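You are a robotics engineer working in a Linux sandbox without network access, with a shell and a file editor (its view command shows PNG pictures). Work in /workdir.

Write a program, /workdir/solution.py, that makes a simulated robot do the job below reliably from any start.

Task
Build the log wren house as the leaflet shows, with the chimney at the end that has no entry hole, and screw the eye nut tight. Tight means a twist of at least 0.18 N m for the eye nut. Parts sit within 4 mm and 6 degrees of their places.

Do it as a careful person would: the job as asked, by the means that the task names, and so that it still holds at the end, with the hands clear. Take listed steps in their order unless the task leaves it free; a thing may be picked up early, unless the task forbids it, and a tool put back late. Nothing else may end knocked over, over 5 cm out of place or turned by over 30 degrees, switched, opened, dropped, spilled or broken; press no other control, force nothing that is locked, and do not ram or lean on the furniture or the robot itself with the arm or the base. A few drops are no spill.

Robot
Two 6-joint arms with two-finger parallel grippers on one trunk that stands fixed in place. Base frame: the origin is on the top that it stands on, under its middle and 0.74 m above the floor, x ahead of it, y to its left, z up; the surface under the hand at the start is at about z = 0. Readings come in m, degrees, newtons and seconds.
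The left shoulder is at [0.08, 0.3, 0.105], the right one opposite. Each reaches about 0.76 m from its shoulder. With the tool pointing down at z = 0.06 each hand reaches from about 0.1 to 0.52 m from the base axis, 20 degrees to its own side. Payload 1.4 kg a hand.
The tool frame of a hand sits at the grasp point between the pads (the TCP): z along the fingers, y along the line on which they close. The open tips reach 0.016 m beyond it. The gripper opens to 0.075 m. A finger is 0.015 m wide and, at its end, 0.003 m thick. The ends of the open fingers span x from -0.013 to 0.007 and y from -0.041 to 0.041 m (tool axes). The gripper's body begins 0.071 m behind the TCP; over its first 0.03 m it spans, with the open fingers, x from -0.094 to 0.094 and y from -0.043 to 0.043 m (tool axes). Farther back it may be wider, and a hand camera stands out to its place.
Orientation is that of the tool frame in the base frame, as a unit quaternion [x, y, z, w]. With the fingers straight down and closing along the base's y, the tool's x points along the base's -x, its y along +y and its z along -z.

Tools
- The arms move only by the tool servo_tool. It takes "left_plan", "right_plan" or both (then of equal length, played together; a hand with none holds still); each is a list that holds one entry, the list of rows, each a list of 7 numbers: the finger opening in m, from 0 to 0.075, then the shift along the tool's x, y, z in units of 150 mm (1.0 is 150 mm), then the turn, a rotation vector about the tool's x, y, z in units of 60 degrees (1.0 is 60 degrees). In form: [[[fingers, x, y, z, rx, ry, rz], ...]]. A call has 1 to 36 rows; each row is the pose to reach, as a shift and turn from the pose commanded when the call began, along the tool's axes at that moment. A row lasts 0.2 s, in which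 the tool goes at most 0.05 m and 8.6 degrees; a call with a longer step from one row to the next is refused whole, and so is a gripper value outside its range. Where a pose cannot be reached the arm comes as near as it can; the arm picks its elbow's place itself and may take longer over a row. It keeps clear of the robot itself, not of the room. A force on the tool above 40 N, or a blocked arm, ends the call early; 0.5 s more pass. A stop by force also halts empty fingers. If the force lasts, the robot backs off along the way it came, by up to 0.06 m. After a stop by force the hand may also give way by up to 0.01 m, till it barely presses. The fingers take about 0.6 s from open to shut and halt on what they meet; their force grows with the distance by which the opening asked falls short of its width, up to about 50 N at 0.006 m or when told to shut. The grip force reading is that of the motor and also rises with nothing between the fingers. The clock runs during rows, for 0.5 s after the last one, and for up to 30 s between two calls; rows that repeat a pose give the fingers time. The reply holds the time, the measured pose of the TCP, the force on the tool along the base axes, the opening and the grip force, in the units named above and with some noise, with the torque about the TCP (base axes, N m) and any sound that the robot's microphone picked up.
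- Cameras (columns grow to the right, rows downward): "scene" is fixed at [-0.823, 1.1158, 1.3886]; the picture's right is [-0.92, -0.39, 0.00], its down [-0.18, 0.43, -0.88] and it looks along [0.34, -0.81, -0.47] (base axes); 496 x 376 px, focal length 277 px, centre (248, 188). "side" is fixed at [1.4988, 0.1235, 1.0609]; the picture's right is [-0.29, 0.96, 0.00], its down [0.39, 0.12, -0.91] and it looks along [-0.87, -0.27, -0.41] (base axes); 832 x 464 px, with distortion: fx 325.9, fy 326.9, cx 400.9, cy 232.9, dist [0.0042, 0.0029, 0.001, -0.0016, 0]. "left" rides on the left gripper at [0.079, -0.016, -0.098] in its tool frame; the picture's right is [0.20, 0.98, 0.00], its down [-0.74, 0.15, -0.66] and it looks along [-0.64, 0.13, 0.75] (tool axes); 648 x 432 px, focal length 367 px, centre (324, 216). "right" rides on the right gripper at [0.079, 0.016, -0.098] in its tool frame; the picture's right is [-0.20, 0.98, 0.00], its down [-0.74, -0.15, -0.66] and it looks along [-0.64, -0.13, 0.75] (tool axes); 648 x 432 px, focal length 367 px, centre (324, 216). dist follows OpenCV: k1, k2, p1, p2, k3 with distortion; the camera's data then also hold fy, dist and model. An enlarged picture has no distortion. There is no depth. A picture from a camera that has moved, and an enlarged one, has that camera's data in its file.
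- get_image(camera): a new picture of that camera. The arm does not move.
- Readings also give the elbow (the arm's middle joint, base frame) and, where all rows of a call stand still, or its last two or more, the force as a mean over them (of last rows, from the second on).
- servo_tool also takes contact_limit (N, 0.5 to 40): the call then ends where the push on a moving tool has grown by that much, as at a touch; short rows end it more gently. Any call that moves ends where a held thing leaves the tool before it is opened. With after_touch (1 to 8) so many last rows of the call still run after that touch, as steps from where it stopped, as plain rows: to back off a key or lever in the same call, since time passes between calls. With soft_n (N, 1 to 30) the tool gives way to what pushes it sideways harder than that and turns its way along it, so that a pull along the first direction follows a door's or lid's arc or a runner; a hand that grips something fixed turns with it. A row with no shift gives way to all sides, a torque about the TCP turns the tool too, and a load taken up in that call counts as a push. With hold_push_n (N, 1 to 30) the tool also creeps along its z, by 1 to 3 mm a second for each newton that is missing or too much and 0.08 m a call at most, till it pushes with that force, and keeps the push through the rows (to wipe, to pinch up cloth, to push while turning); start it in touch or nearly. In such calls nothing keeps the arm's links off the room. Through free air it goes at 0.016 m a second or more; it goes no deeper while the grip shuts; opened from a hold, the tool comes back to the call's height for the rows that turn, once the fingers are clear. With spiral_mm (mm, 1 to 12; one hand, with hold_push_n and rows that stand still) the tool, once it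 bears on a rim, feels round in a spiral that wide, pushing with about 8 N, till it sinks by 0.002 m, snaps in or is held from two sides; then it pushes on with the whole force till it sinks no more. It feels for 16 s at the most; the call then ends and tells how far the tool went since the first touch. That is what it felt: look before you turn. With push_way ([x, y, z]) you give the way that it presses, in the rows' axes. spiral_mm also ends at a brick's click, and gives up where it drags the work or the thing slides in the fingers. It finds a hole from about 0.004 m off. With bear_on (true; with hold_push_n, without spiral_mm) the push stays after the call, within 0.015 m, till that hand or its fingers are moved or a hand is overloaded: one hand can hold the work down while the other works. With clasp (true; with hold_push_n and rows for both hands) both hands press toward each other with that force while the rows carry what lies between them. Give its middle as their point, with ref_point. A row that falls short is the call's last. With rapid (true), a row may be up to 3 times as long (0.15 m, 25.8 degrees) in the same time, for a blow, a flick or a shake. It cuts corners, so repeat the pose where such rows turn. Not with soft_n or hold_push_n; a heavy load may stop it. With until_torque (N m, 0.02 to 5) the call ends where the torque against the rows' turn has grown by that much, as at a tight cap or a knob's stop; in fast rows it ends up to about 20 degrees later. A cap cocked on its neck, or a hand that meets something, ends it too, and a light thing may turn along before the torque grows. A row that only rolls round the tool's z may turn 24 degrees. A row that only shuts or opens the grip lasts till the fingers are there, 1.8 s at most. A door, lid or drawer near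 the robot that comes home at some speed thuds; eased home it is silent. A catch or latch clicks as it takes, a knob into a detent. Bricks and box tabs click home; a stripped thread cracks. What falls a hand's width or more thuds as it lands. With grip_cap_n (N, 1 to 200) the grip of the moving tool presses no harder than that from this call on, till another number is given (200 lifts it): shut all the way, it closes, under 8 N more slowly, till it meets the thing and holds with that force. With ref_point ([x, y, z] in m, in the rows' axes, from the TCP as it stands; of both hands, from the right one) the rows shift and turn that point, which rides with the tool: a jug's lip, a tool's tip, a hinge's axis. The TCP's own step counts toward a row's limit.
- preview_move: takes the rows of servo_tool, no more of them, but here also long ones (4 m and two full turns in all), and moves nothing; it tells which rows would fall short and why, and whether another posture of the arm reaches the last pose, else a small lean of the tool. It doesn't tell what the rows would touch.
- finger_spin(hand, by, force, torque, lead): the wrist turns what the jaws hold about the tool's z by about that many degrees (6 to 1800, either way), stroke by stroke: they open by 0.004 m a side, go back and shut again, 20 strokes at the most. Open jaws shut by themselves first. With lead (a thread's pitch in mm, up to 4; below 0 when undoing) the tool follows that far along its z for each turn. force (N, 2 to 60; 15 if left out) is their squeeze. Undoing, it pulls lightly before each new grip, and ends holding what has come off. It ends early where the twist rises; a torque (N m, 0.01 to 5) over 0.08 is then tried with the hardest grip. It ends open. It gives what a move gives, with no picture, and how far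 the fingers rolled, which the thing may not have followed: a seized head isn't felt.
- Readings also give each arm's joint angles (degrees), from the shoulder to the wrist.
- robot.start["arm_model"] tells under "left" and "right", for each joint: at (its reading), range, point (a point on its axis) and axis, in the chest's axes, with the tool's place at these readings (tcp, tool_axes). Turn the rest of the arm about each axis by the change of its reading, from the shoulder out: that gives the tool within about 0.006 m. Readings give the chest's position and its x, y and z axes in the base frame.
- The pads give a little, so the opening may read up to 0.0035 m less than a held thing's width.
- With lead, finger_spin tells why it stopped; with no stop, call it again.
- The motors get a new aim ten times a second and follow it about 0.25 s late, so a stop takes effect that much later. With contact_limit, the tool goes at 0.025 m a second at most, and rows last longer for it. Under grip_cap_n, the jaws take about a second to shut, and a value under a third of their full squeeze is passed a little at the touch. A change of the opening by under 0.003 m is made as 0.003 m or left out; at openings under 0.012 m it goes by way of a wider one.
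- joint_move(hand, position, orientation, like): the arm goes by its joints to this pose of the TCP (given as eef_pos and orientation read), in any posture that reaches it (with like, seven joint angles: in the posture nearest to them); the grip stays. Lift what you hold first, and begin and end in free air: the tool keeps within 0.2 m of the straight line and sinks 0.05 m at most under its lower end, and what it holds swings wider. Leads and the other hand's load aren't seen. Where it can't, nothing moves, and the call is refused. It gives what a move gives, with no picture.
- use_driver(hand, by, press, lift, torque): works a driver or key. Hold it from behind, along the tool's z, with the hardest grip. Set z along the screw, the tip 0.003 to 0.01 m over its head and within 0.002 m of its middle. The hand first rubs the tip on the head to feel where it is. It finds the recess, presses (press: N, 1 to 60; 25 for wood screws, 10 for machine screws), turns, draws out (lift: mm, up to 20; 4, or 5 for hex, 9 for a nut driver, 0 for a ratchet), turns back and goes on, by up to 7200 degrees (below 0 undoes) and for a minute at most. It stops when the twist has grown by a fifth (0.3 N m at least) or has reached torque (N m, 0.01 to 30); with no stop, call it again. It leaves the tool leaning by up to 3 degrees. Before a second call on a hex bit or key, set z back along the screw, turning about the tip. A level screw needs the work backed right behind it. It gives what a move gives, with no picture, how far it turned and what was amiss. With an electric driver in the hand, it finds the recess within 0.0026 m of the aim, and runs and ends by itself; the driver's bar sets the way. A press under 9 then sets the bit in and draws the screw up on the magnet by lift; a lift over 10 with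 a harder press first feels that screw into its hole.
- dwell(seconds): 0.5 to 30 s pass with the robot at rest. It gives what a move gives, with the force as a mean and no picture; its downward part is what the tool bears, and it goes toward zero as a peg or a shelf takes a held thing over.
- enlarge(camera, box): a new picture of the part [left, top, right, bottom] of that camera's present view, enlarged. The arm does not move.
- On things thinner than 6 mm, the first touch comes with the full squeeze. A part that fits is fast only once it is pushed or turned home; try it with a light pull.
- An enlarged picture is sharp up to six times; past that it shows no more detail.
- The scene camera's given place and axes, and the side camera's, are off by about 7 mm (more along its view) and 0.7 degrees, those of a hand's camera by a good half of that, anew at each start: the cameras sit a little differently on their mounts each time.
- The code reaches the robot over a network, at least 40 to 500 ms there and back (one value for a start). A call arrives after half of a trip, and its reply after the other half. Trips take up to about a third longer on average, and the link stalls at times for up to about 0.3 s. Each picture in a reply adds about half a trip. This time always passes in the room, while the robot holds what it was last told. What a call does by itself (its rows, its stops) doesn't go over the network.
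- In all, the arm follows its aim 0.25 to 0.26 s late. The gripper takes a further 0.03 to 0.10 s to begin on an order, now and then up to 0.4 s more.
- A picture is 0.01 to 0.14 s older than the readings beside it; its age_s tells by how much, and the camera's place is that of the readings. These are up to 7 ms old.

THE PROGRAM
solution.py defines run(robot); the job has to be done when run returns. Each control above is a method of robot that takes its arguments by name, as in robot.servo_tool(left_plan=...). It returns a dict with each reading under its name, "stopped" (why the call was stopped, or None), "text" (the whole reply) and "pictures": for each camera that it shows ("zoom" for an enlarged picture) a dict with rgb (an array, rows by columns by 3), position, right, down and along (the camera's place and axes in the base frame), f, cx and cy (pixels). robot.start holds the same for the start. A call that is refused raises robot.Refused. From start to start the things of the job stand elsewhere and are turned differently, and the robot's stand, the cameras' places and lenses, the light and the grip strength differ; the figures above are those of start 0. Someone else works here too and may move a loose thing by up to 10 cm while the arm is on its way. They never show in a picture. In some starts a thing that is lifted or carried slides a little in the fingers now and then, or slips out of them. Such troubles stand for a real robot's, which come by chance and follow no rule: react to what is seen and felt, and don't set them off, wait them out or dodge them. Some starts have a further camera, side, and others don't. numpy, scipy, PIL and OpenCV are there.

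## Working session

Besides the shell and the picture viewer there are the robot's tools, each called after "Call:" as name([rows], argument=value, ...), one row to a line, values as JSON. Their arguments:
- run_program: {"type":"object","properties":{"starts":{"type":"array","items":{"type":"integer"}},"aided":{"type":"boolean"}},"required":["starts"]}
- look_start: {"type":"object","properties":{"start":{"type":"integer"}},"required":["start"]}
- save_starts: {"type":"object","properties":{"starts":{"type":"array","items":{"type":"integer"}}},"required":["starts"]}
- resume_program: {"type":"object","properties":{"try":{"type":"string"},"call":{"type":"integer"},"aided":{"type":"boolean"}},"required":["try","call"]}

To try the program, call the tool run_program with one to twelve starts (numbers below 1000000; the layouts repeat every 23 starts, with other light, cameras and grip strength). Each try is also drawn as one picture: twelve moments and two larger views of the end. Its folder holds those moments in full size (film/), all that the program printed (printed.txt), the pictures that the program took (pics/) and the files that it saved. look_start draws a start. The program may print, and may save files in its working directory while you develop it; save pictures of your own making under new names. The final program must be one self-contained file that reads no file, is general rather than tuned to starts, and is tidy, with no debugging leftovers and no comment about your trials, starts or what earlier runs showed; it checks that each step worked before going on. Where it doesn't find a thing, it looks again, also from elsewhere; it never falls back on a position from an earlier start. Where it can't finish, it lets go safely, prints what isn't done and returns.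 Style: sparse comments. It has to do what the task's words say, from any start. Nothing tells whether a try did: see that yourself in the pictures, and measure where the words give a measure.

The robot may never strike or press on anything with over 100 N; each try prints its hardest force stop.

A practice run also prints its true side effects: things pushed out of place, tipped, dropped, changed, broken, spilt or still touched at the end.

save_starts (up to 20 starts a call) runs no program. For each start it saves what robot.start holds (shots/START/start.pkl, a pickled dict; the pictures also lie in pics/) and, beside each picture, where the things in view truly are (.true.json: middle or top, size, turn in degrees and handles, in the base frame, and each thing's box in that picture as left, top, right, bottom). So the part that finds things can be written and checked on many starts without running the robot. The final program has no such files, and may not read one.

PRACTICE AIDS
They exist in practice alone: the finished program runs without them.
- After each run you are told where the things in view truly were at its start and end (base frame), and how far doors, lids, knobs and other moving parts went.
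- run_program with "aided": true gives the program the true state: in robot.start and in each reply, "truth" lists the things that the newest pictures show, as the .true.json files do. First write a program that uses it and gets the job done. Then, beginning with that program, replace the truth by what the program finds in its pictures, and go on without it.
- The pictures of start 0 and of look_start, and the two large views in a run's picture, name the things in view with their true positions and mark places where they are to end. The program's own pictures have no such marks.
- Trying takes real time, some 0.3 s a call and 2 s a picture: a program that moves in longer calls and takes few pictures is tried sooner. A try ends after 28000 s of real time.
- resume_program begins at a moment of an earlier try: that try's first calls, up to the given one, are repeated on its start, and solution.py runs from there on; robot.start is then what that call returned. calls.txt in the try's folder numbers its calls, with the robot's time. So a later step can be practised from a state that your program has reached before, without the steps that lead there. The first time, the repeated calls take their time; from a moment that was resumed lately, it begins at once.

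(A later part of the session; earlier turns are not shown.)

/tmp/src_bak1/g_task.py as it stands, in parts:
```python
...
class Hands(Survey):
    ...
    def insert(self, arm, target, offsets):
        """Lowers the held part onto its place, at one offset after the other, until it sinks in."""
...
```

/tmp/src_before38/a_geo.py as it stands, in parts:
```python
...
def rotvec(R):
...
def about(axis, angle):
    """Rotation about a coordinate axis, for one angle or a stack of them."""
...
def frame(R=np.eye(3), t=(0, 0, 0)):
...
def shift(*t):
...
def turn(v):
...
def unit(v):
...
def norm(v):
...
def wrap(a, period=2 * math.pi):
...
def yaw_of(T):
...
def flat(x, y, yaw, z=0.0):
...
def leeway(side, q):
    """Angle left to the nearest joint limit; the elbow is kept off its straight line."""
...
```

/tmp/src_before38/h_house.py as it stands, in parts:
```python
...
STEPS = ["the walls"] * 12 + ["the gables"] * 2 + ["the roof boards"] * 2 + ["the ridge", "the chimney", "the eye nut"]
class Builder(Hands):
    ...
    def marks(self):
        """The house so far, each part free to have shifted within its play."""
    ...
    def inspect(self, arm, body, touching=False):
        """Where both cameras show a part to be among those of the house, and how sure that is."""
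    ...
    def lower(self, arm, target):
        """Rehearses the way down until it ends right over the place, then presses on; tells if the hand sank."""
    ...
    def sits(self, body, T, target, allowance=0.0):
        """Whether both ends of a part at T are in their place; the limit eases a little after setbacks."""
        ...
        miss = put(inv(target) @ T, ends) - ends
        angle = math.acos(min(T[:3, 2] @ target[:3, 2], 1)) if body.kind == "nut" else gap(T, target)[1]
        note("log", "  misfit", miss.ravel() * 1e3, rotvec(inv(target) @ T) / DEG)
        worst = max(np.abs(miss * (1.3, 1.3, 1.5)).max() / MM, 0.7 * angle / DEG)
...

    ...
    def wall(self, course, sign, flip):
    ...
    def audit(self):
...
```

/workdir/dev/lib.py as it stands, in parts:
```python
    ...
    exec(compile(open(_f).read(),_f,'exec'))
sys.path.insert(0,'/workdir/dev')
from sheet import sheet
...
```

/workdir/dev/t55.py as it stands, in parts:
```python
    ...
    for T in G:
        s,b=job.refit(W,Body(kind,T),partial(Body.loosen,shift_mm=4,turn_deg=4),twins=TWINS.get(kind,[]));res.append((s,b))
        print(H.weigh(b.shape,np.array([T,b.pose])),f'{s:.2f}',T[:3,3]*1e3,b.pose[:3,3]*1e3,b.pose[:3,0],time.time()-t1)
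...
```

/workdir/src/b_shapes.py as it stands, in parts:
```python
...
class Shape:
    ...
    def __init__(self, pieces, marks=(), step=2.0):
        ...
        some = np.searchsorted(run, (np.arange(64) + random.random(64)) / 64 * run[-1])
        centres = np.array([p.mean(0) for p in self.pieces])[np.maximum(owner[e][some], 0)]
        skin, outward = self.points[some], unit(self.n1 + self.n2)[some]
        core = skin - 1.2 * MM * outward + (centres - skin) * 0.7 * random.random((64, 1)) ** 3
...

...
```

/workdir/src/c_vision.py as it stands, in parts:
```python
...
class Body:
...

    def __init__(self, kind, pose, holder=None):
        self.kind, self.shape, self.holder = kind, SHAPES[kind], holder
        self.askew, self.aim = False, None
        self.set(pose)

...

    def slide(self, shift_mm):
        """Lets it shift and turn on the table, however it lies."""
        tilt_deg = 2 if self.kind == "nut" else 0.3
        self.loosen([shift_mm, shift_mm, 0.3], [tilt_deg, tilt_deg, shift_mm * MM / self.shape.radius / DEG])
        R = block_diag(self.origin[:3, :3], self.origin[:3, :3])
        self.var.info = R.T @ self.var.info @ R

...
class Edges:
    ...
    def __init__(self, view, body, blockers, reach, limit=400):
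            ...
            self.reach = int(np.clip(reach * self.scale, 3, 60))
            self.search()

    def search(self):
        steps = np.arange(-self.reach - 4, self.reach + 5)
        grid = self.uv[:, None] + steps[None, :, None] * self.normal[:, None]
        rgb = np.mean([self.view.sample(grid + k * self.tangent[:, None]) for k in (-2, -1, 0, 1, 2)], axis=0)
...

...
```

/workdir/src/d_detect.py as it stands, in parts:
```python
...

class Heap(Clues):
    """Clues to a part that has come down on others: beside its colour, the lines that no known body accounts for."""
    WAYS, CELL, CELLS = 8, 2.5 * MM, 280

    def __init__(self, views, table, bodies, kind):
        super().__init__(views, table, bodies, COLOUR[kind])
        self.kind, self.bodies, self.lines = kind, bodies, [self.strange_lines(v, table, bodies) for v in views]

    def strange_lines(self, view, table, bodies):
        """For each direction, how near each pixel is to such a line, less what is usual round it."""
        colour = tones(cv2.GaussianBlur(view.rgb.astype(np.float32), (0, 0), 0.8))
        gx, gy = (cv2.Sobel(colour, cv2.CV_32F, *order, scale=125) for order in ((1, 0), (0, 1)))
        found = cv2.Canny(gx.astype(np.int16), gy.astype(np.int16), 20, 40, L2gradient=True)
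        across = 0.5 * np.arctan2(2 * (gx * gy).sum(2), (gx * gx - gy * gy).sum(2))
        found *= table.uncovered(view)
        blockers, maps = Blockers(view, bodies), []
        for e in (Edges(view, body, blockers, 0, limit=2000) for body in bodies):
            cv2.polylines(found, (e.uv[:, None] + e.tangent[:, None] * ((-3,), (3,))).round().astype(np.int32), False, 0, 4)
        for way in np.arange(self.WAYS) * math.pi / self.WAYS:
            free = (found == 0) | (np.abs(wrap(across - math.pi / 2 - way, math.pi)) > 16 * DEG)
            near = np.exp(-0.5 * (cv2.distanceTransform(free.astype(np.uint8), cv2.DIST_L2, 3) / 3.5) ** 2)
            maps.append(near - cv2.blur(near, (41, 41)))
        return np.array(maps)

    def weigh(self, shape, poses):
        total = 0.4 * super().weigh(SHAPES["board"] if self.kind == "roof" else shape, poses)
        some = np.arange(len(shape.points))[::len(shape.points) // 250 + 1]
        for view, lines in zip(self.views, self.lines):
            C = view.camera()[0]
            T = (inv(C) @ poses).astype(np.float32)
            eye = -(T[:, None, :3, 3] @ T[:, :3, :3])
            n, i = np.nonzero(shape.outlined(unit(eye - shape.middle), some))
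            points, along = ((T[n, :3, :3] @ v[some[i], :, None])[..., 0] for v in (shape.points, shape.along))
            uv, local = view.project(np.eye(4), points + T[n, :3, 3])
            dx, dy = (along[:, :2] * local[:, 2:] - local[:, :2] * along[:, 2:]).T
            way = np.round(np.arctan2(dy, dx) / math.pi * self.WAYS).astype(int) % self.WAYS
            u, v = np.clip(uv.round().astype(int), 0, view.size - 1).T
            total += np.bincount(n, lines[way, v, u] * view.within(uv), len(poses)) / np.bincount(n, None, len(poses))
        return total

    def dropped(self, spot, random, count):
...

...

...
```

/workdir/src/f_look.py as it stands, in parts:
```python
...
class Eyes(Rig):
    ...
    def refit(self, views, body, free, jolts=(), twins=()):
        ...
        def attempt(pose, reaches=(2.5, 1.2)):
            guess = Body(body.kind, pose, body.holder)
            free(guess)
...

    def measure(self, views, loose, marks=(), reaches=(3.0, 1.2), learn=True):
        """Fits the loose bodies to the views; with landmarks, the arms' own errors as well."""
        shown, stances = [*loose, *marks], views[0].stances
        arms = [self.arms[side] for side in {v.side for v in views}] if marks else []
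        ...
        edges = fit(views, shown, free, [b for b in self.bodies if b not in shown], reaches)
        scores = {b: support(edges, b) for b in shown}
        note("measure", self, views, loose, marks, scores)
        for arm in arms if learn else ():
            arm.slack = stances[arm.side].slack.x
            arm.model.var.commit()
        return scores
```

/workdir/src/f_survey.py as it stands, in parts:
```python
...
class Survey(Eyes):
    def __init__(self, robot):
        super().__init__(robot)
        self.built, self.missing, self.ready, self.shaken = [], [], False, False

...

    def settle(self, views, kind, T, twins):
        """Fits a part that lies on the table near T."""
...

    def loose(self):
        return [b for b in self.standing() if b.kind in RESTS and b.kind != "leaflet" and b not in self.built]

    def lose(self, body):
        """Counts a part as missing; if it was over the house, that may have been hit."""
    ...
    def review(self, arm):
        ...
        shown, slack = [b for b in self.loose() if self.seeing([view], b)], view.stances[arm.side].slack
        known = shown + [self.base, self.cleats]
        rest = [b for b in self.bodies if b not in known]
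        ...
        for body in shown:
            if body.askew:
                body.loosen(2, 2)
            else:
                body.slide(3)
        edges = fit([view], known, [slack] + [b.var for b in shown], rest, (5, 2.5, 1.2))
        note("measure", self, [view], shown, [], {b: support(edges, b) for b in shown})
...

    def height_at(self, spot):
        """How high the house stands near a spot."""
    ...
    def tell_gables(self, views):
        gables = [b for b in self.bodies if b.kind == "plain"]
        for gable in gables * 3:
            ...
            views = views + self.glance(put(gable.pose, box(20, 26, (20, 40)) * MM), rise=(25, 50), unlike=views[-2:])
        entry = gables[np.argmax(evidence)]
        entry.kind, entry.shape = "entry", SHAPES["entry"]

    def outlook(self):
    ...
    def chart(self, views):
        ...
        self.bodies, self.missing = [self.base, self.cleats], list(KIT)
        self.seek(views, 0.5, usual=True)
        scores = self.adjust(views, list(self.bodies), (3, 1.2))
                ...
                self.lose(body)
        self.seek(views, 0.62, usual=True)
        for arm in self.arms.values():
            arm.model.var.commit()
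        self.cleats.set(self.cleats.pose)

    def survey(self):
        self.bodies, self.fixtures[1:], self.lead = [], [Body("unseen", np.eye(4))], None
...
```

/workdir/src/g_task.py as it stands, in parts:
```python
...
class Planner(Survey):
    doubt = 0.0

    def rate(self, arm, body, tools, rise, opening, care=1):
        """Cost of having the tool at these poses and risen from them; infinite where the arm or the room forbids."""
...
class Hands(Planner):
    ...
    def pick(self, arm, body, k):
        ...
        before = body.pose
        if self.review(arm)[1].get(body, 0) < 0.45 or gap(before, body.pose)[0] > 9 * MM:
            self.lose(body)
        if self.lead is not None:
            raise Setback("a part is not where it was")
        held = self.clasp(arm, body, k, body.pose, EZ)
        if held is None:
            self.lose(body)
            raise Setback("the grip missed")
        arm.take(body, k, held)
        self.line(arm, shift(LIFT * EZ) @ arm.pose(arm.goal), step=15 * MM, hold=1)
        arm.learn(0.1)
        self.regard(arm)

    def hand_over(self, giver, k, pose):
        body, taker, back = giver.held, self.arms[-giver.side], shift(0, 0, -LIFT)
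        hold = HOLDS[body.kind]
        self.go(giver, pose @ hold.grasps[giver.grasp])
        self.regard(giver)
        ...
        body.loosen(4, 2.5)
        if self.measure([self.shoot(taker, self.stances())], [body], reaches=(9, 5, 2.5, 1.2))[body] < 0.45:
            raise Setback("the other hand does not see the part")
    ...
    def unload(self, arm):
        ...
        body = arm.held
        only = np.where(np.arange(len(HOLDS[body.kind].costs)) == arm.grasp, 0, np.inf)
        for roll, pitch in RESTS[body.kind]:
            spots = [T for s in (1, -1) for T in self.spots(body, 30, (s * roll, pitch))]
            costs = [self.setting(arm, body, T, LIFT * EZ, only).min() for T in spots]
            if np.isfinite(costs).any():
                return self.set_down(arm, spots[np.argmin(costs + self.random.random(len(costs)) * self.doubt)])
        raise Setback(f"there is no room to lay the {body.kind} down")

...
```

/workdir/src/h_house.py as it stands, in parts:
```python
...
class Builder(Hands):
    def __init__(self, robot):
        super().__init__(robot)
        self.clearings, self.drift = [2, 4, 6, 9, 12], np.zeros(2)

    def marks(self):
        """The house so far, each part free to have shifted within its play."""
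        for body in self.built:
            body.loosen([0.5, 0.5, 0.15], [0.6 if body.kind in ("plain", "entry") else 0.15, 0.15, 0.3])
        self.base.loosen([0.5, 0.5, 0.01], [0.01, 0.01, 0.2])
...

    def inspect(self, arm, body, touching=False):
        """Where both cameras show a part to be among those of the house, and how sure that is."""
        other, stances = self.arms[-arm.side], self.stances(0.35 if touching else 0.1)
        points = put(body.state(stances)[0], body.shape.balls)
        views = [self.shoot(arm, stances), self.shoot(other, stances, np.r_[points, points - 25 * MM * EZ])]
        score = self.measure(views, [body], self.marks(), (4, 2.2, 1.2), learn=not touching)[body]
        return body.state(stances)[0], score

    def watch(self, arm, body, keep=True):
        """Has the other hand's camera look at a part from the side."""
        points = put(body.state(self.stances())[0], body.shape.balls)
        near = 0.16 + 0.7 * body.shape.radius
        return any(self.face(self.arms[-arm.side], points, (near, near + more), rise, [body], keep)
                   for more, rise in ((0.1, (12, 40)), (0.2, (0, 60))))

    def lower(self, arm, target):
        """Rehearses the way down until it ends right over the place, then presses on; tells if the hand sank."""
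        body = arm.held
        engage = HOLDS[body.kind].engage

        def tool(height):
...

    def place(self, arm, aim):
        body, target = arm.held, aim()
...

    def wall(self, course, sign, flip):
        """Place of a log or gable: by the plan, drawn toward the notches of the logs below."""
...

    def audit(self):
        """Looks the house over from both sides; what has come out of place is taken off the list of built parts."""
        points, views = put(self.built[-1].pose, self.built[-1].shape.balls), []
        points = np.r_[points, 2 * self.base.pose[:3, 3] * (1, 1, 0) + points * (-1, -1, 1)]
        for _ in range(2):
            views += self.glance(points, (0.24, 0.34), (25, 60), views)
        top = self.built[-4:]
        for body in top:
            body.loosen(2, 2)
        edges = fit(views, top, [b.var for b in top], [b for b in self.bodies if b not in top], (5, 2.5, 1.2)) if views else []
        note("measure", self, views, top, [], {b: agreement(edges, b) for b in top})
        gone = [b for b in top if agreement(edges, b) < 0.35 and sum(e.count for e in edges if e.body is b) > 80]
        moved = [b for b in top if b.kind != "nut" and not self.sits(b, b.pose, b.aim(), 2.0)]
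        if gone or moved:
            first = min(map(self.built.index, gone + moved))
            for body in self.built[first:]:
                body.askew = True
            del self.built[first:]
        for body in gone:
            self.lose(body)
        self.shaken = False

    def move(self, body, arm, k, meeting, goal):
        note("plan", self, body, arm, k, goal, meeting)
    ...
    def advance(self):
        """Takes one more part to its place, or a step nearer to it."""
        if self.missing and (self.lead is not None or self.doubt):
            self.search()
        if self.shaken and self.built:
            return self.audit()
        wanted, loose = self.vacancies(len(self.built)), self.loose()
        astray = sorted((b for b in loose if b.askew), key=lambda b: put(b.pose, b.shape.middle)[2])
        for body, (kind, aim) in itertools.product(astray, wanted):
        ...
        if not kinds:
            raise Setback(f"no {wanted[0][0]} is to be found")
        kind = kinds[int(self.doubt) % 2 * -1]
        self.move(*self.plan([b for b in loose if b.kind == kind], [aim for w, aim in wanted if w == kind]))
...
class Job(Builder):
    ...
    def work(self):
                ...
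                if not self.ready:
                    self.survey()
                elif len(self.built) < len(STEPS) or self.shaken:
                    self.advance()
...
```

View /workdir/v/a.png

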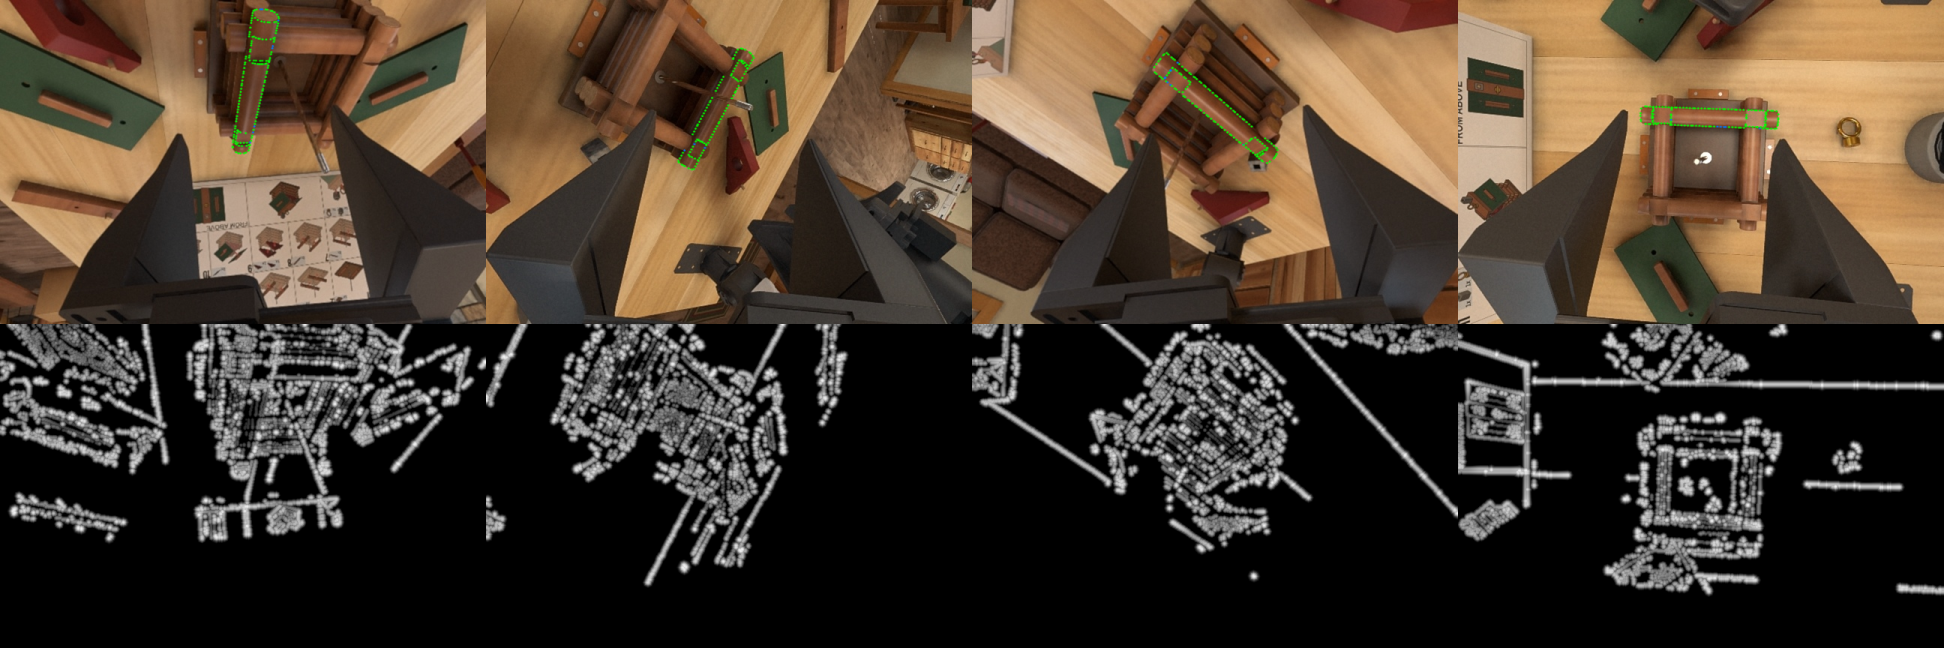

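```bash
cd /workdir; cat > /tmp/e6.py <<'EOF'
import sys;sys.path.insert(0,'/workdir/dev')
from ed import *
between('f_survey.py','    def settle(self','    def loose(self','''    def settle(self, views, body, twins=True):
        """Fits a part that lies on the table or, if it is askew, on other things."""
        shape, at = body.shape, shift(put(body.pose, body.shape.middle))
        steps = self.random.normal(size=(10 * (shape.radius < 0.05), 6)) * np.repeat((4 * MM, 16 * DEG), 3)
        jolts = [at @ nudge(step * (1 if body.askew else (1, 1, 0, 0, 0, 1))) @ inv(at) @ body.pose for step in steps]
        twins = TWINS.get(body.kind, []) + [EX * a * DEG for a in (45, -45) if body.askew and body.kind == "log"] if twins else []
        return self.refit(self.seeing(views, body), body, partial(Body.slide, shift_mm=5), jolts, twins)

    def on_table(self, clues, kind, usual=False):
        """The best fit of a part that lies on the table, with its score; in its usual way only, if so told."""
        rests = RESTS[kind][:1 if usual else None]
        tries, tried = [(0, None)], {rest: [] for rest in rests}
        for rest in rests * (3 if SHAPES[kind].radius > 0.05 else 5):
            T = clues.guess(kind, rest, self.random, tried[rest])
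            if T is not None:
                tried[rest].append(T)
                tries.append(self.settle(clues.views, Body(kind, T), twins=not usual or kind != "log"))
            if tries[-1][0] > (0.62 if usual else GOOD):
                break
        return max(tries, key=lambda t: t[0])

    def on_others(self, views, kind, spot):
        """The same for a part that lies on other things near a spot."""
        tries = [(0, None)]
        for T in Heap(views, self.table, self.standing(), kind).guesses(spot, self.random):
            score, body = self.settle(views, Body(kind, T, askew=True))
            note("log", "  heap", kind, score, body.pose[:3, 3] * 1e3, self.play_round(body) * 1e3)
            if abs(self.play_round(body)) < 4 * MM:
                tries.append((score - 0.03, body))
        return max(tries, key=lambda t: t[0])

    def play_round(self, body):
        """The gap between a part and whatever is nearest to it; negative if they overlap."""
        gaps = [a.shape.distance(put(inv(a.pose) @ b.pose, b.shape.points), 0.01).min()
                for other in self.standing() if other is not body for a, b in ((body, other), (other, body))]
        return min(*gaps, put(body.pose, body.shape.corners)[:, 2].min())

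    def find(self, body):
        if body.kind in ("log", "chimney") and body.pose[2, 2] < 0:
            body.set(turned(body.pose, body.shape, EX * math.pi))
        note("log", "FOUND" if self.ready else "  guess", body.kind, body.askew, body.pose[:3, 3] * 1e3, rotvec(body.pose) / DEG)
        self.bodies.append(body)
        self.missing.remove(body.kind)

''')
between('f_survey.py','    def search(self','    def height_at(','''    def scan(self, views, enough):
        """Finds those missing parts that the views show well enough, lying in their usual way."""
        clues = {}
        for kind in list(self.missing):
            if COLOUR[kind] not in clues:
                clues = {COLOUR[kind]: Clues(views, self.table, self.bodies, COLOUR[kind])}
            score, body = self.on_table(clues[COLOUR[kind]], kind, usual=True)
            if score > enough:
                self.find(body)
                clues[COLOUR[kind]].explain(body)

    def seek(self, views, kind, spot):
        """Looks in the last views for a part that lies in any way; a doubtful find is checked in new views."""
        score, body = self.on_table(Clues(views[-4:], self.table, self.bodies, COLOUR[kind]), kind)
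        if score < GOOD and len(views) > 2 and kind != "leaflet":
            score, body = max((score, body), self.on_others(views[-4:], kind, spot), key=lambda t: t[0])
        note("log", "  seek", kind, score)
        if 0.5 < score < GOOD and len(views) > 2:
            for _ in range(2):
                views += self.glance(put(body.pose, body.shape.balls), unlike=views[-2:])
            score, body = self.settle(views[-3:], body)
            note("log", "  check", kind, score, body.pose[:3, 3] * 1e3)
            score += 0.13 + 0.01 * self.doubt
        if score > GOOD:
            self.find(body)

    def search(self):
        """Looks over the table, outward from where a part was last seen, until no part is missing."""
        near = self.lead = (self.base.pose[:3, 3] if self.lead is None else self.lead) * (1, 1, 0)
        spots = np.array(list(itertools.product((0.1, 0.25, 0.42, 0.58), (-0.36, -0.2, 0, 0.2, 0.36), [0.0])))
        patch, views = np.insert(np.r_[circle(0.05, 6), circle(0.1, 12)], 2, 0.02, axis=1), []
        mixed = "plain" in self.missing and "entry" in self.missing
        for k, spot in enumerate([near] * 5 + list(spots[np.argsort(norm(spots - near))])):
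            if not self.missing:
                break
            views += self.glance(spot + patch + EZ * self.height_at(spot), rise=(45, 85), unlike=views[-3:])
            note("search", self, views[-4:])
            for kind in list(self.missing) if k and views else ():
                self.seek(views, kind, spot)
        self.lead = None
        if self.missing:
            self.doubt += 2
        elif mixed:
            self.tell_gables(views)

''')
sub('f_survey.py','self.seek(views, 0.5, usual=True)','self.scan(views, 0.5)')
sub('f_survey.py','self.seek(views, 0.62, usual=True)','self.scan(views, 0.62)')
sub('f_survey.py','gables = [b for b in self.bodies if b.kind == "plain"]','gables = [b for b in self.bodies if b.kind in ("plain", "entry")]')
sub('f_survey.py','''        entry = gables[np.argmax(evidence)]
        entry.kind, entry.shape = "entry", SHAPES["entry"]
''','''        for k, kind in zip(np.argsort(evidence), ("plain", "entry")):
            gables[k].kind, gables[k].shape = kind, SHAPES[kind]
''')
sub('f_survey.py','''self.built, self.missing, self.ready, self.shaken = [], [], False, False''','''self.built, self.missing, self.ready, self.shaken, self.doubt = [], [], False, False, 0''')
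sub('g_task.py','''    doubt = 0.0

''','')
sub('f_survey.py','known = shown + [self.base, self.cleats]','known = shown + self.marks()')
sub('f_survey.py','''            if body.askew:
                body.loosen(2, 2)
            else:
                body.slide(3)
''','''            body.slide(3)
''')
sub('f_survey.py','''    def lose(self, body):''','''    def marks(self):
        return [self.cleats, self.base, *self.built]

    def lose(self, body):''')
sub('f_survey.py','''        self.cleats.set(self.cleats.pose)
''','''        self.cleats.set(self.cleats.pose)
        self.base.loosen([0.6, 0.6, 0.01], [0.01, 0.01, 0.25])
''')
sub('c_vision.py','''    def __init__(self, kind, pose, holder=None):
        self.kind, self.shape, self.holder = kind, SHAPES[kind], holder
        self.askew, self.aim = False, None
''','''    def __init__(self, kind, pose, holder=None, askew=False):
        self.kind, self.shape, self.holder, self.askew, self.aim = kind, SHAPES[kind], holder, askew, None
''')
between('c_vision.py','    def slide(self','        R = block_diag','''    def slide(self, shift_mm):
        """Lets it shift and turn on the table; one that is askew may also rise and tilt."""
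        turn_deg = shift_mm * MM / self.shape.radius / DEG
        rise, tilt = (0.7 * shift_mm, turn_deg) if self.askew else (0.3, 2 if self.kind == "nut" else 0.3)
        self.loosen([shift_mm, shift_mm, rise], [tilt, tilt, turn_deg])
''')
sub('f_look.py','Body(body.kind, pose, body.holder)','Body(body.kind, pose, body.holder, body.askew)')
sub('f_look.py','''def measure(self, views, loose, marks=(), reaches=(3.0, 1.2), learn=True):
        """Fits the loose bodies to the views; with landmarks, the arms' own errors as well."""
        shown, stances = [*loose, *marks], views[0].stances''','''def measure(self, views, body, marks, reaches, learn=True):
        """Fits a body to the views and gives its score; with landmarks, the arms' own errors are fitted as well."""
        shown, stances = [body, *marks], views[0].stances''')
sub('f_look.py','''        scores = {b: support(edges, b) for b in shown}
        note("measure", self, views, loose, marks, scores)
''','''        note("measure", self, views, [body], marks, {b: support(edges, b) for b in shown})
''')
sub('f_look.py','        return scores\n','        return support(edges, body)\n')
sub('g_task.py','[body], reaches=(9, 5, 2.5, 1.2))[body] < 0.45','body, [], (9, 5, 2.5, 1.2)) < 0.42')
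sub('g_task.py','.get(body, 0) < 0.45 or','.get(body, 0) < 0.45 - 0.04 * self.doubt or')
sub('g_task.py','''        arm.learn(0.1)
        self.regard(arm)

    def hand_over''','''        arm.learn(0.1)
        self.regard(arm)
        off, angle = gap(body.pose, inv(HOLDS[body.kind].grasps[k]))
        if off > 16 * MM or angle > 25 * DEG:
            raise Setback(f"the {body.kind} sits badly in the hand")

    def hand_over''')
between('g_task.py','        only = np.where(np.arange','        raise Setback(f"there is no room','''        for roll, pitch in RESTS[body.kind]:
            spots = np.concatenate([self.spots(body, 30, (s * roll, pitch)) for s in (1, -1)])
            costs = self.rate(arm, body, spots @ inv(body.pose), LIFT * EZ, HOLDS[body.kind].releases[arm.grasp])
            if np.isfinite(costs).any():
                return self.set_down(arm, spots[np.argmin(costs + self.random.random(len(costs)) * self.doubt)])
''')
# ---- building
between('h_house.py','    def marks(self','    def lower(self','''    def inspect(self, arm, body, touching=False):
        """Where both cameras show a part to be among those of the house, and how sure that is."""
        other, stances = self.arms[-arm.side], self.stances(0.35 if touching else 0.1)
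        points = put(body.state(stances)[0], body.shape.balls)
        self.views = [self.shoot(arm, stances), self.shoot(other, stances, np.r_[points, points - 25 * MM * EZ])]
        for first in (True, False):
            if arm.held is body:
                body.pinch(2.5, 3)
            score = self.measure(self.views, body, self.marks(), (4, 2.2, 1.2), learn=not touching)
            if not (first and arm.held is body and score < GOOD and self.regard(arm, self.views) > score + 0.04):
                return body.state(stances)[0], score

    def watch(self, arm, body, anew):
        """Has the other hand's camera look at a part from the side; anew, from elsewhere than last time."""
        points = put(body.state(self.stances())[0], body.shape.balls)
        near, unlike = 0.16 + 0.7 * body.shape.radius, self.views[1:] if anew else []
        return any(self.face(self.arms[-arm.side], points, (near, near + more), rise, [body], not anew, unlike)
                   for more, rise in ((0.1, (12, 40)), (0.2, (0, 60))))

''')
sub('h_house.py','self.clearings, self.drift = [2, 4, 6, 9, 12], np.zeros(2)','self.clearings, self.drift, self.rehearsals, self.views = [2, 4, 6, 9, 12], np.zeros(2), 0, []')
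between('h_house.py','    def place(self','    def wall(self','''    def seat(self, arm, aim):
        """Brings the held part down into its place, measuring afresh before each try."""
        body, seen = arm.held, False
        rise = 0.8 * HOLDS[body.kind].rise * aim()[:3, 2]
        self.drift, self.rehearsals = np.zeros(2), 0
        for attempt in range(12):
            if attempt % 3 == 0 or not seen:
                self.watch(arm, body, anew=attempt > 0)
            seen = self.inspect(arm, body)[1] > 0.53 - 0.015 * (attempt + self.doubt)
            if not seen:
                continue
            offset = min(max(attempt - 2, 0) * 0.3, 1.5) * MM * about(2, 2.4 * attempt)[0]
            if self.lower(arm, aim() @ shift(offset)) and self.sits(body, self.inspect(arm, body, True)[0], aim(), 0.3):
                return
            self.line(arm, shift(rise) @ arm.pose(), shift(rise) @ aim() @ inv(body.pose), step=8 * MM, hold=2)
            arm.learn(0.1)
        self.shaken = True
        raise Setback(f"the {body.kind} would not go in")

    def place(self, arm, aim):
        body = arm.held
        rise = HOLDS[body.kind].rise * aim()[:3, 2]
        self.go(arm, shift(rise) @ aim() @ inv(body.pose))
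        self.seat(arm, aim)
        body.askew = True
        self.release(arm, rise)
        for _ in range(3):
            body.set(aim(), 1.5, 1.5)
            T, score = self.inspect(arm, body)
            note("log", "PLACED", body.kind, 0, score, body.pose[:3, 3] * 1e3)
            if self.sits(body, T, aim()) and score > 0.5:
                return self.accept(body, aim)
            self.watch(arm, body, anew=True)
        if score < 0.55:
            self.lose(body)
        raise Setback(f"the {body.kind} does not sit")

    def accept(self, body, aim):
        """Counts a part as built; it may still shift within its play."""
        body.askew, body.aim, self.doubt = False, aim, 0
        body.loosen([0.6, 0.6, 0.3], [0.7 if body.kind in ("plain", "entry") else 0.2, 0.2, 0.35])
        self.built.append(body)
        if body.kind == "ridge":
            # The rod stands in its hole.
            self.base.set(flat(*body.pose[:2, 3], yaw_of(self.base.pose)), [0.6, 0.6, 0.01], [0.01, 0.01, 0.25])

''')
between('h_house.py','    def audit(self','    def move(self','''    def audit(self):
        """Looks at the top course; a part that two rounds of views show out of place no longer counts as built."""
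        count, views = len(self.built), []
        out = dict.fromkeys(self.built[-2 if count % 2 == 0 and count <= 16 else -1:])
        for _ in range(2):
            for body in list(out) * (2 // max(len(out), 1)):
                views += self.glance(put(body.pose, body.shape.balls), (0.2, 0.3), (25, 65), views)
            for body in list(out):
                out[body] = score, seen = self.refit(views, body, partial(Body.loosen, shift_mm=2, turn_deg=2))
                note("measure", self, views, [seen], [], {seen: score})
                if not self.seeing(views, body) or score > 0.4 and self.sits(body, seen.pose, body.aim(), 1.5):
                    del out[body]
        for body, (score, seen) in out.items():
            note("log", "OUT", body.kind, score)
            self.built.remove(body)
            body.set(seen.pose)
            body.askew = True
            if score < 0.6:
                self.lose(body)
        self.shaken = bool(out) and (len(self.built) % 2 == 0 or len(self.built) > 16)

''')
sub('h_house.py','''        if self.missing and (self.lead is not None or self.doubt):
            self.search()
        if self.shaken and self.built:
            return self.audit()
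        wanted, loose = self.vacancies(len(self.built)), self.loose()
''','''        if self.lead is not None:
            return self.search()
        if self.shaken and self.built:
            return self.audit()
        wanted, loose = self.vacancies(len(self.built)), self.loose()
''')
sub('h_house.py','''            raise Setback(f"no {wanted[0][0]} is to be found")
''','''            self.search()
            if wanted[0][0] in self.missing:
                raise Setback(f"no {wanted[0][0]} is to be found")
            return None
''')
sub('h_house.py','''                    self.survey()
                elif len(self.built) < len(STEPS) or self.shaken:''','''                    self.survey()
                elif len(self.built) < len(STEPS) or self.shaken:''')
EOF
python /tmp/e6.py; grep -n "measure(\|\.rim\|self.seek\|agreement(" src/*.py | grep -v "note(" | cut -c1-170; cat dev/mech.py | head -80; cat dev/fake.py
```

```text
src/c_vision.py:275:    def agreement(self, sigma=1.2):
src/c_vision.py:328:def agreement(edges, body=None):
src/c_vision.py:330:    return np.concatenate([e.agreement() for e in edges if body in (e.body, None)] + [np.zeros(12)]).mean()
src/c_vision.py:338:    agreed = np.concatenate([e.agreement() for e in own])
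src/f_look.py:83:    def measure(self, views, body, marks, reaches, learn=True):
src/f_survey.py:27:            tries.append((agreement(fit(views, fingers, [var], reaches=(4, 2, 0.8))), var.x))
src/f_survey.py:45:            found = agreement(fit([view], [guess], [guess.var], reaches=(10, 6, 3, 1.5)))
src/f_survey.py:156:            if agreement(edges, body) < 0.3 and sum(e.count for e in edges if e.body is body) > 50:
src/f_survey.py:206:                self.seek(views, kind, spot)
src/g_task.py:262:        if self.measure([self.shoot(taker, self.stances())], body, [], (9, 5, 2.5, 1.2)) < 0.42:
src/h_house.py:20:            score = self.measure(self.views, body, self.marks(), (4, 2.2, 1.2), learn=not touching)
src/h_house.py:265:            tries.append((agreement(fit([view], [guess], [guess.var], others, (4, 2.2, 1.2))), guess.pose))
from lib import *
from fake import Fake
def fakeify(job,F):
    job.robot=F
    for a in job.arms.values():F.T[a.side]=forward(a.side,a.aim)[0];F.w[a.side]=a.width
    job.measure=lambda v,l,*a,**k:{b:1 for b in l};job.review=lambda v:(None,{b:1 for b in job.bodies});job.sits=lambda b,T,t,*a:gap(T,t)[0]<.012 and gap(T,t)[1]<.2
    job.regard=lambda a:0
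    clasp=job.clasp
    def c(arm,body,k,*a):F.shut=HOLDS[body.kind].widths[k]-.001;return clasp(arm,body,k,*a)
    job.clasp=c
    def sight(arm,nut,sure=True):F.shut=.0053;F.sq=job.play_left(nut)<.0006
    job.sight_nut=sight;F.sq=0;F.squeeze=lambda:9*F.sq;F.twist=lambda:.5*(F.sq and min(F.w.values())<.006 and np.random.random()<.3)
    return job
def dry(s):
    job=Job(Fake());j,V=undump(f'/tmp/boot{s}.pkl')
    for k in job.arms:job.arms[k].model=j.arms[k].model
    job.bodies,job.base,job.cleats,job.table=j.bodies,j.base,j.cleats,j.table
    for b in job.bodies:b.askew=False
    job.fixtures+=[Body("easel", b.pose) for b in job.bodies if b.kind == "leaflet"];job.tell_gables(V);job.ready=True
    return fakeify(job,job.robot)
if __name__=='__main__':
    for s in sys.argv[1:]:
        job=dry(s);job.work();job.finish();say('cpu',time.process_time())
from lib import *
class Fake:
    """Kinematic stand-in for dry runs."""
    class Refused(Exception):pass
    def __init__(s):
        s.T={1:frame(DOWN,(.4,.297,.13)),-1:frame(DOWN,(.4,-.297,.13))};s.w={1:.075,-1:.075};s.t=0;s.start=s.reply();s.job=None
    def twist(s):return 0
    def squeeze(s):return 0
    def reply(s):
        r=dict(clock=s.t,stopped=None,text='')
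        for k,n in((1,'left'),(-1,'right')):
            q=inverse(k,s.T[k])/DEG
            r.update({n+'_joint angles':np.insert(q*(-k,1,1,1,k,-k)+(0,0,0,0,90,0),2,0),n+'_eef_pos':s.T[k][:3,3],n+'_orientation':Rotation.from_matrix(s.T[k][:3,:3]).as_quat(),n+'_grip_width':s.w[k],n+'_ft_torque':[0,0,s.twist()],n+'_grip_force':s.squeeze()})
        return r
    def servo_tool(s,**kw):
        for k,n in((1,'left'),(-1,'right')):
            if n+'_plan' in kw:
                T0=s.T[k];rows=kw[n+'_plan'][0];assert len(rows)<=36
                for r in rows:
                    T=T0@frame(rot(np.array(r[4:])*60*DEG),np.array(r[1:4])*.15);d,a=gap(T,s.T[k]);assert d<.05 and a<8.6*DEG,(d,a/DEG);s.T[k]=T
                    s.w[k]=r[0] if r[0]>0 else s.closing(k)
                s.t+=.2*len(rows)+.8
        return s.reply()
    def closing(s,k):return getattr(s,'shut',.02)
    def joint_move(s,hand,position,orientation,like):
        s.T[1 if hand=='left' else -1]=frame(Rotation.from_quat(orientation).as_matrix(),position);s.t+=1;return s.reply()
    def get_image(s,camera):return dict(pictures={camera:dict(rgb=np.zeros((432,648,3),np.uint8),f=366.9,cx=324,cy=216)})
    def enlarge(s,camera,box):return dict(pictures=dict(zoom=dict(rgb=np.zeros((432,648,3),np.uint8),f=366.9,cx=324,cy=216)))
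    def dwell(s,seconds):s.t+=seconds;return s.reply()
```

```bash
cd /workdir; cat > /tmp/e7.py <<'EOF'
import sys;sys.path.insert(0,'/workdir/dev')
from ed import *
sub('h_house.py','''                out[body] = score, seen = self.refit(views, body, partial(Body.loosen, shift_mm=2, turn_deg=2))
''','''                turns = body.pose @ flat(0, 0, np.arange(20, 180, 20) * DEG) if body.kind == "nut" else ()
                out[body] = score, seen = self.refit(views, body, partial(Body.loosen, shift_mm=2, turn_deg=2), turns)
''')
sub('h_house.py','''        angle = math.acos(min(T[:3, 2] @ target[:3, 2], 1)) if body.kind == "nut" else gap(T, target)[1]
''','''        angle = gap(T, target)[1]
        if body.kind == "nut":
            miss[:, 2], angle = np.maximum(miss[:, 2], 0), math.acos(min(T[:3, 2] @ target[:3, 2], 1))
''')
sub('/workdir/dev/mech.py','job.measure=lambda v,l,*a,**k:{b:1 for b in l}','job.measure=lambda v,l,*a,**k:1')
sub('/workdir/dev/mech.py','job.regard=lambda a:0','job.regard=lambda *a:0;job.views=[];job.doubt=0')
EOF
python /tmp/e7.py; cat > dev/stress.py <<'EOF'
"""Dev only: lets parts fall near their place, to practise finding them again."""
from lib import *
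import lib
class Done(Exception):pass
def stress(job,chance,stop=99,seed=None):
    rng=np.random.default_rng(seed)
    def place(self,arm,aim):
        body=arm.held
        if rng.random()<chance(len(self.built)):
            for _ in range(200):
                off=np.r_[rng.normal(size=2)*rng.choice([.012,.035,.06]),HOLDS[body.kind].rise+rng.uniform(0,.05)]
                T=aim();T=shift(T[:3,3]+off)@turn(rng.normal(size=3)*(4,4,20)*DEG)@frame(T[:3,:3])@inv(body.pose);q=arm.model.joints(T)
                if leeway(arm.side,q)>DEG and self.room(arm,q[None],.06,arm.load(),alone=True)[0]>.012:break
            self.go(arm,T);say('DROP',len(self.built),body.kind,off*1e3)
            self.grip(arm,min(OPEN,float(arm.opening)+.03),hold=3);arm.slipped=True;self.halt_if(arm,None)
        Builder.place(self,arm,aim)
        if len(self.built)>=stop:raise Done
    Job.place=place
    try:job.work()
    except Done:say('DONE')
    except (Setback,job.robot.Refused) as e:say('GAVE UP',e)
    job.finish()
EOF
cd dev; python t50.py 3; grep -c . /tmp/dry3.txt; sed -i 's/job.refit(W,Body(kind,T),partial(Body.loosen,shift_mm=4,turn_deg=4),twins=TWINS.get(kind,\[\]))/job.settle(W,Body(kind,T,askew=True))/' t55.py; cat > t56.py <<'EOF'
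"""seek (without new glances) on stored searches"""
from lib import *
import lib
run=sys.argv[1];ims=[]
for k in sys.argv[2:]:
    job,W,truth=undump(glob.glob(f'/workdir/runs/{run}*')[0]+f'/search{k}.pkl');W=unpack(W);job.doubt=0;job.glance=lambda *a,**k:[]
    print(k,job.missing,job.lead,len(job.built));t0=time.time();n=len(job.bodies)
    for kind in list(job.missing):job.seek(W,kind,job.lead)
    print(time.time()-t0)
    ims+=[draw(w,job.bodies[n:],job.bodies[:n]) for w in W]+[W[0].rgb*0]*(4-len(W))
sheet(ims,'/workdir/v/a.png',4,.75)
EOF
python t56.py 037_start54 670; python t56.py 037_start48 $(ls ../runs/037_start48 | grep search | sed 's/search//; s/.pkl//' | sort -n | tr '\n' ' ')| cut -c1-150
```

```text
3 19 True setbacks 0 calls 593 clock 1159 cpu 66 []
180
670 ['log'] [ 0.33 -0.03  0.  ] 10
[0 0s]   heap log 0.75 [331.98 -23.51  84.9 ] -5.12
[0 0s]   heap log 0.77 [331.97 -23.74  84.71] -5.42
[0 0s]   heap log 0.51 [332.18 -23.64  82.64] -6.53
[0 0s]   heap log 0.51 [329.02 -35.1   73.39] -9.72
[0 0s]   seek log 0.40
6.874563217163086
58 ['log'] [ 0.34 -0.02 -0.  ] 0
[0 0s]   seek log 0.46
0.801856279373169
61 ['log'] [ 0.34 -0.02 -0.  ] 0
[0 0s]   heap log 0.35 [338.71 -48.89  19.4 ] -10.12
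[0 0s]   heap log 0.36 [323.41 -19.85  44.47] -0.38
[0 0s]   heap log 0.31 [363.68 -22.71  18.47] -7.45
[0 0s]   heap log 0.81 [335.76  31.05  15.49] -7.45
[0 0s]   seek log 0.50
4.810198545455933
64 ['log'] [ 0.34 -0.02 -0.  ] 0
[0 0s]   heap log 0.54 [332.64  30.48  16.87] -7.45
[0 0s]   heap log 0.81 [335.84 -80.64  15.18] -7.45
[0 0s]   heap log 0.33 [346.22  -8.61  28.4 ] -6.04
[0 0s]   heap log 0.30 [348.99 -18.16  23.15] -7.45
[0 0s]   seek log 0.69
[0 0s]   check log 0.68 [ 206.74 -283.82   10.56]
5.832803964614868
212 ['log'] [0.22 0.15 0.  ] 5
[0 0s]   seek log 0.74
[0 0s] FOUND log False [ 99.46 169.25  10.63] [-0.07  0.09 81.99]
0.36810946464538574
271 ['log'] [ 0.31 -0.21  0.  ] 7
[0 0s]   seek log 0.77
[0 0s] FOUND log False [ 375.   -237.95   10.65] [-0.07  0.02 90.72]
0.2550795078277588
590 ['ridge'] [ 0.33 -0.25  0.  ] 16
[0 0s]   seek ridge 0.85
[0 0s] FOUND ridge False [ 345.93 -251.89    0.09] [-0.28 -0.02 83.3 ]
0.2948634624481201
682 ['nut'] [ 0.42 -0.21  0.  ] 18
[0 0s]   seek nut 0.62
3.176455497741699
685 ['nut'] [ 0.42 -0.21  0.  ] 18
[0 0s]   heap nut 0.56 [ 574.27 -235.88   14.99] -2.32
[0 0s]   heap nut 0.52 [ 584.01 -226.01   -3.06] -6.18
[0 0s]   heap nut 0.50 [ 596.26 -227.77   26.73] -13.38
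[0 0s]   heap nut 0.46 [ 582.31 -225.03   -7.84] -11.81
[0 0s]   seek nut 0.65
[0 0s]   check nut 0.63 [ 573.66 -224.69   12.02]
[0 0s] FOUND nut False [ 573.66 -224.69   12.02] [82.47 76.68 58.38]
11.704592227935791
688 ['nut'] [ 0.42 -0.21  0.  ] 18
[0 0s]   heap nut 0.70 [ 574.82 -225.04    8.14] -4.21
[0 0s]   heap nut 0.58 [ 577.71 -224.29   -5.64] -16.04
[0 0s]   heap nut 0.56 [ 626.04 -221.17   -2.49] -12.59
[0 0s]   heap nut 0.53 [ 610.82 -207.86   -6.01] -15.02
[0 0s]   seek nut 0.66
[0 0s]   check nut 0.68 [ 573.46 -224.59   12.18]
[0 0s] FOUND nut False [ 573.46 -224.59   12.18] [82.44 75.24 59.09]
14.887430906295776
733 ['nut'] [0.22 0.18 0.  ] 18
[0 0s]   seek nut 0.70
3.6286659240722656
```

```bash
cd /workdir; cat > /tmp/e8.py <<'EOF'
import sys;sys.path.insert(0,'/workdir/dev')
from ed import *
between('d_detect.py','class Heap(Clues):',None,'''class Heap(Clues):
    """Clues to a part that has come down on others: its colour, lines that no known body has, and what can bear it."""
    WAYS, CELL, CELLS = 8, 2.5 * MM, 280

    def __init__(self, views, table, bodies, kind, spot, random):
        super().__init__(views, table, bodies, COLOUR[kind])
        self.kind, self.shape, self.spot, self.random = kind, SHAPES[kind], spot[:2], random
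        self.lines = [self.strange_lines(view, table, bodies) for view in views]
        self.points = random.choice(self.shape.balls, 60)
        self.corner = self.spot - self.CELL * self.CELLS / 2
        grid = np.insert(self.corner + np.indices((self.CELLS,) * 2).reshape(2, -1).T * self.CELL, 2, 0, axis=1)
        # The second relief leaves out what may overhang the part.
        self.reliefs = [relief(some, grid) for some in (bodies, [b for b in bodies if b.pose[2, 3] < 0.015])]
        self.reliefs = np.reshape(self.reliefs, (2, self.CELLS, self.CELLS))

    def strange_lines(self, view, table, bodies):
        """For each direction, how near each pixel is to such a line, less what is usual round it."""
        colour = tones(cv2.GaussianBlur(view.rgb.astype(np.float32), (0, 0), 0.8))
        gx, gy = (cv2.Sobel(colour, cv2.CV_32F, *order, scale=125) for order in ((1, 0), (0, 1)))
        found = cv2.Canny(gx.astype(np.int16), gy.astype(np.int16), 20, 40, L2gradient=True) * table.uncovered(view)
        along = 0.5 * np.arctan2(2 * (gx * gy).sum(2), (gx * gx - gy * gy).sum(2)) + math.pi / 2
        blockers, maps = Blockers(view, bodies), []
        for e in (Edges(view, body, blockers, 0, limit=2000) for body in bodies):
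            dashes = e.uv[:, None] + e.tangent[:, None] * ((-3,), (3,))
            cv2.polylines(found, dashes.round().astype(np.int32), False, 0, 4)
        for way in np.arange(self.WAYS) * math.pi / self.WAYS:
            free = (found == 0) | (np.abs(wrap(along - way, math.pi)) > 16 * DEG)
            near = np.exp(-0.5 * (cv2.distanceTransform(free.astype(np.uint8), cv2.DIST_L2, 3) / 3.5) ** 2)
            maps.append(near - cv2.blur(near, (41, 41)))
        return np.array(maps)

    def sunk(self, poses, level):
        """How far each pose is too low to rest on a relief."""
        p = put(poses, self.points)
        cells = np.clip(((p[..., :2] - self.corner) / self.CELL + 0.5).astype(int), 0, self.CELLS - 1)
        return (self.reliefs[level, cells[..., 0], cells[..., 1]] - p[..., 2]).max(1)

    def weigh(self, shape, poses):
        total = 0.4 * super().weigh(SHAPES["board"] if self.kind == "roof" else shape, poses)
        total -= 30 * np.clip(np.minimum(*np.abs([self.sunk(poses, 0), self.sunk(poses, 1)])) - 4 * MM, 0, 15 * MM)
        some = np.arange(len(shape.points))[::len(shape.points) // 250 + 1]
        for view, lines in zip(self.views, self.lines):
            T = inv(view.camera()[0]) @ poses
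            n, i = np.nonzero(shape.outlined(unit(-T[:, None, :3, 3] @ T[:, :3, :3] - shape.middle), some))
            points, along = ((T[n, :3, :3] @ v[some[i], :, None])[..., 0] for v in (shape.points, shape.along))
            uv, local = view.project(np.eye(4), points + T[n, :3, 3])
            dx, dy = (along[:, :2] * local[:, 2:] - local[:, :2] * along[:, 2:]).T
            way = np.round(np.arctan2(dy, dx) / math.pi * self.WAYS).astype(int) % self.WAYS
            u, v = np.clip(uv.round().astype(int), 0, view.size - 1).T
            total += np.bincount(n, lines[way, v, u] * view.within(uv)) / np.bincount(n)
        return total

    def dropped(self, count):
        """Random poses round the spot, each tilted until the part rests as low as it can."""
        rests, random, middle = RESTS[self.kind], self.random, self.shape.middle
        level, at = (random.random((count, 1)) < 0.15) * 1, self.spot + random.normal(size=(count, 2)) * 0.07
        at = np.insert(at, 2, 0, axis=1)
        lying = [resting(self.kind, s * roll, pitch)[:3, :3] for roll, pitch in rests[:1] + rests for s in (1, -1)]
        R = about(2, random.uniform(0, 2 * math.pi, count)) @ random.choice(lying, count)
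        z = self.sunk(frame(R, at - R @ middle), level)
        for step, across in itertools.product(np.array([32, 20, 12, 7, 4, 2]) * DEG, (90, 0)):
            axis = unit(R @ self.shape.long * (1, 1, 0) + 1e-6 * EX) @ about(2, across * DEG)
            for tilted in [Rotation.from_rotvec(axis * s * step).as_matrix() @ R for s in (1, -1)]:
                lower = self.sunk(frame(tilted, at - tilted @ middle), level)
                R, z = np.where((lower < z)[:, None, None], tilted, R), np.minimum(lower, z)
        return frame(R, at + z[:, None] * EZ - R @ middle)

    def guesses(self):
        """A few likely poses of the part, unlike each other."""
        found, corners = [], self.shape.corners
        for T in self.climb(self.shape, self.dropped(8000), 1, (5, 4, 3, 3, 2, 2, 1.2), self.random, 100):
            if all(norm(put(T, corners) - put(other, corners)).max() > 12 * MM for other in found):
                found.append(T)
        return found[:4]
''')
sub('f_survey.py','Heap(views, self.table, self.standing(), kind).guesses(spot, self.random)','Heap(views, self.table, self.standing(), kind, spot, self.random).guesses()')
sub('f_survey.py','put(inv(a.pose) @ b.pose, b.shape.points), 0.01)','put(inv(a.pose) @ b.pose, np.r_[b.shape.points, b.shape.centres]), 0.01)')
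sub('b_shapes.py','''        centres = np.array([p.mean(0) for p in self.pieces])[np.maximum(owner[e][some], 0)]
''','''        self.centres = np.array([p.mean(0) for p in self.pieces])
        centres = self.centres[np.maximum(owner[e][some], 0)]
''')
sub('f_survey.py','''                views += self.glance(put(body.pose, body.shape.balls), unlike=views[-2:])
''','''                near = 0.14 + min(body.shape.radius, 0.1) / 2
                views += self.glance(put(body.pose, body.shape.balls), (near, near + 0.08), (40, 85), views[-2:])
''')
EOF
python /tmp/e8.py; cd dev; python t56.py 037_start54 670 679; python t56.py 037_start48 61 688| cut -c1-150; cd ..; python dev/mk.py a38 "import stress;job=Job(robot);late=int(robot.start['pictures']['left']['rgb'].sum())%8>2;say('MODE',late,os.getcwd());stress.stress(job,(lambda n:.5*(n>11)) if late else (lambda n:.4),19 if late else 12)"; cat solution.py
```

```text
670 ['log'] [ 0.33 -0.03  0.  ] 10
[0 0s]   heap log 0.73 [331.99 -23.33  85.17] -4.61
[0 0s]   heap log 0.75 [332.01 -23.42  84.88] -5.18
[0 0s]   heap log 0.76 [331.97 -23.82  84.72] -5.60
[0 0s]   heap log 0.72 [331.99 -23.86  84.65] -5.65
[0 0s]   seek log 0.40
7.739607572555542
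679 ['log'] [ 0.33 -0.03  0.  ] 10
[0 0s]   heap log 0.71 [332.43 -23.53  85.9 ] -5.66
[0 0s]   heap log 0.64 [332.22 -23.32  86.26] -5.28
[0 0s]   heap log 0.55 [332.9  -22.33  92.95] -3.62
[0 0s]   heap log 0.70 [332.46  86.39  85.83] -6.11
[0 0s]   seek log 0.52
[0 0s]   check log 0.48 [333.   -22.39  92.94]
8.053210973739624
61 ['log'] [ 0.34 -0.02 -0.  ] 0
[0 0s]   heap log 0.34 [316.91 -40.8   38.04] -1.67
[0 0s]   heap log 0.33 [311.89 -50.47  38.68] -1.67
[0 0s]   heap log 0.33 [368.24 -41.02  30.36] -8.00
[0 0s]   heap log 0.39 [330.87  29.08  31.93] -6.70
[0 0s]   seek log 0.50
5.1047728061676025
688 ['nut'] [ 0.42 -0.21  0.  ] 18
[0 0s]   heap nut 0.69 [ 574.93 -225.14    7.42] -4.83
[0 0s]   heap nut 0.60 [ 574.02 -224.33   10.69] -7.25
[0 0s]   heap nut 0.56 [ 585.25 -223.48   -7.13] -11.45
[0 0s]   heap nut 0.48 [ 590.27 -227.02    3.04] -3.43
[0 0s]   seek nut 0.66
[0 0s]   check nut 0.68 [ 573.49 -224.89   12.18]
[0 0s] FOUND nut False [ 573.49 -224.89   12.18] [81.8  76.21 59.44]
14.265840768814087
import sys,os;sys.path.insert(0,'/workdir/dev');os.environ['SRC']='/workdir/snap/a38'
import lib
from lib import *
def run(robot):
    begin(robot)
    try:
        import stress;job=Job(robot);late=int(robot.start['pictures']['left']['rgb'].sum())%8>2;say('MODE',late,os.getcwd());stress.stress(job,(lambda n:.5*(n>11)) if late else (lambda n:.4),19 if late else 12)
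    except Exception: say(traceback.format_exc())
```

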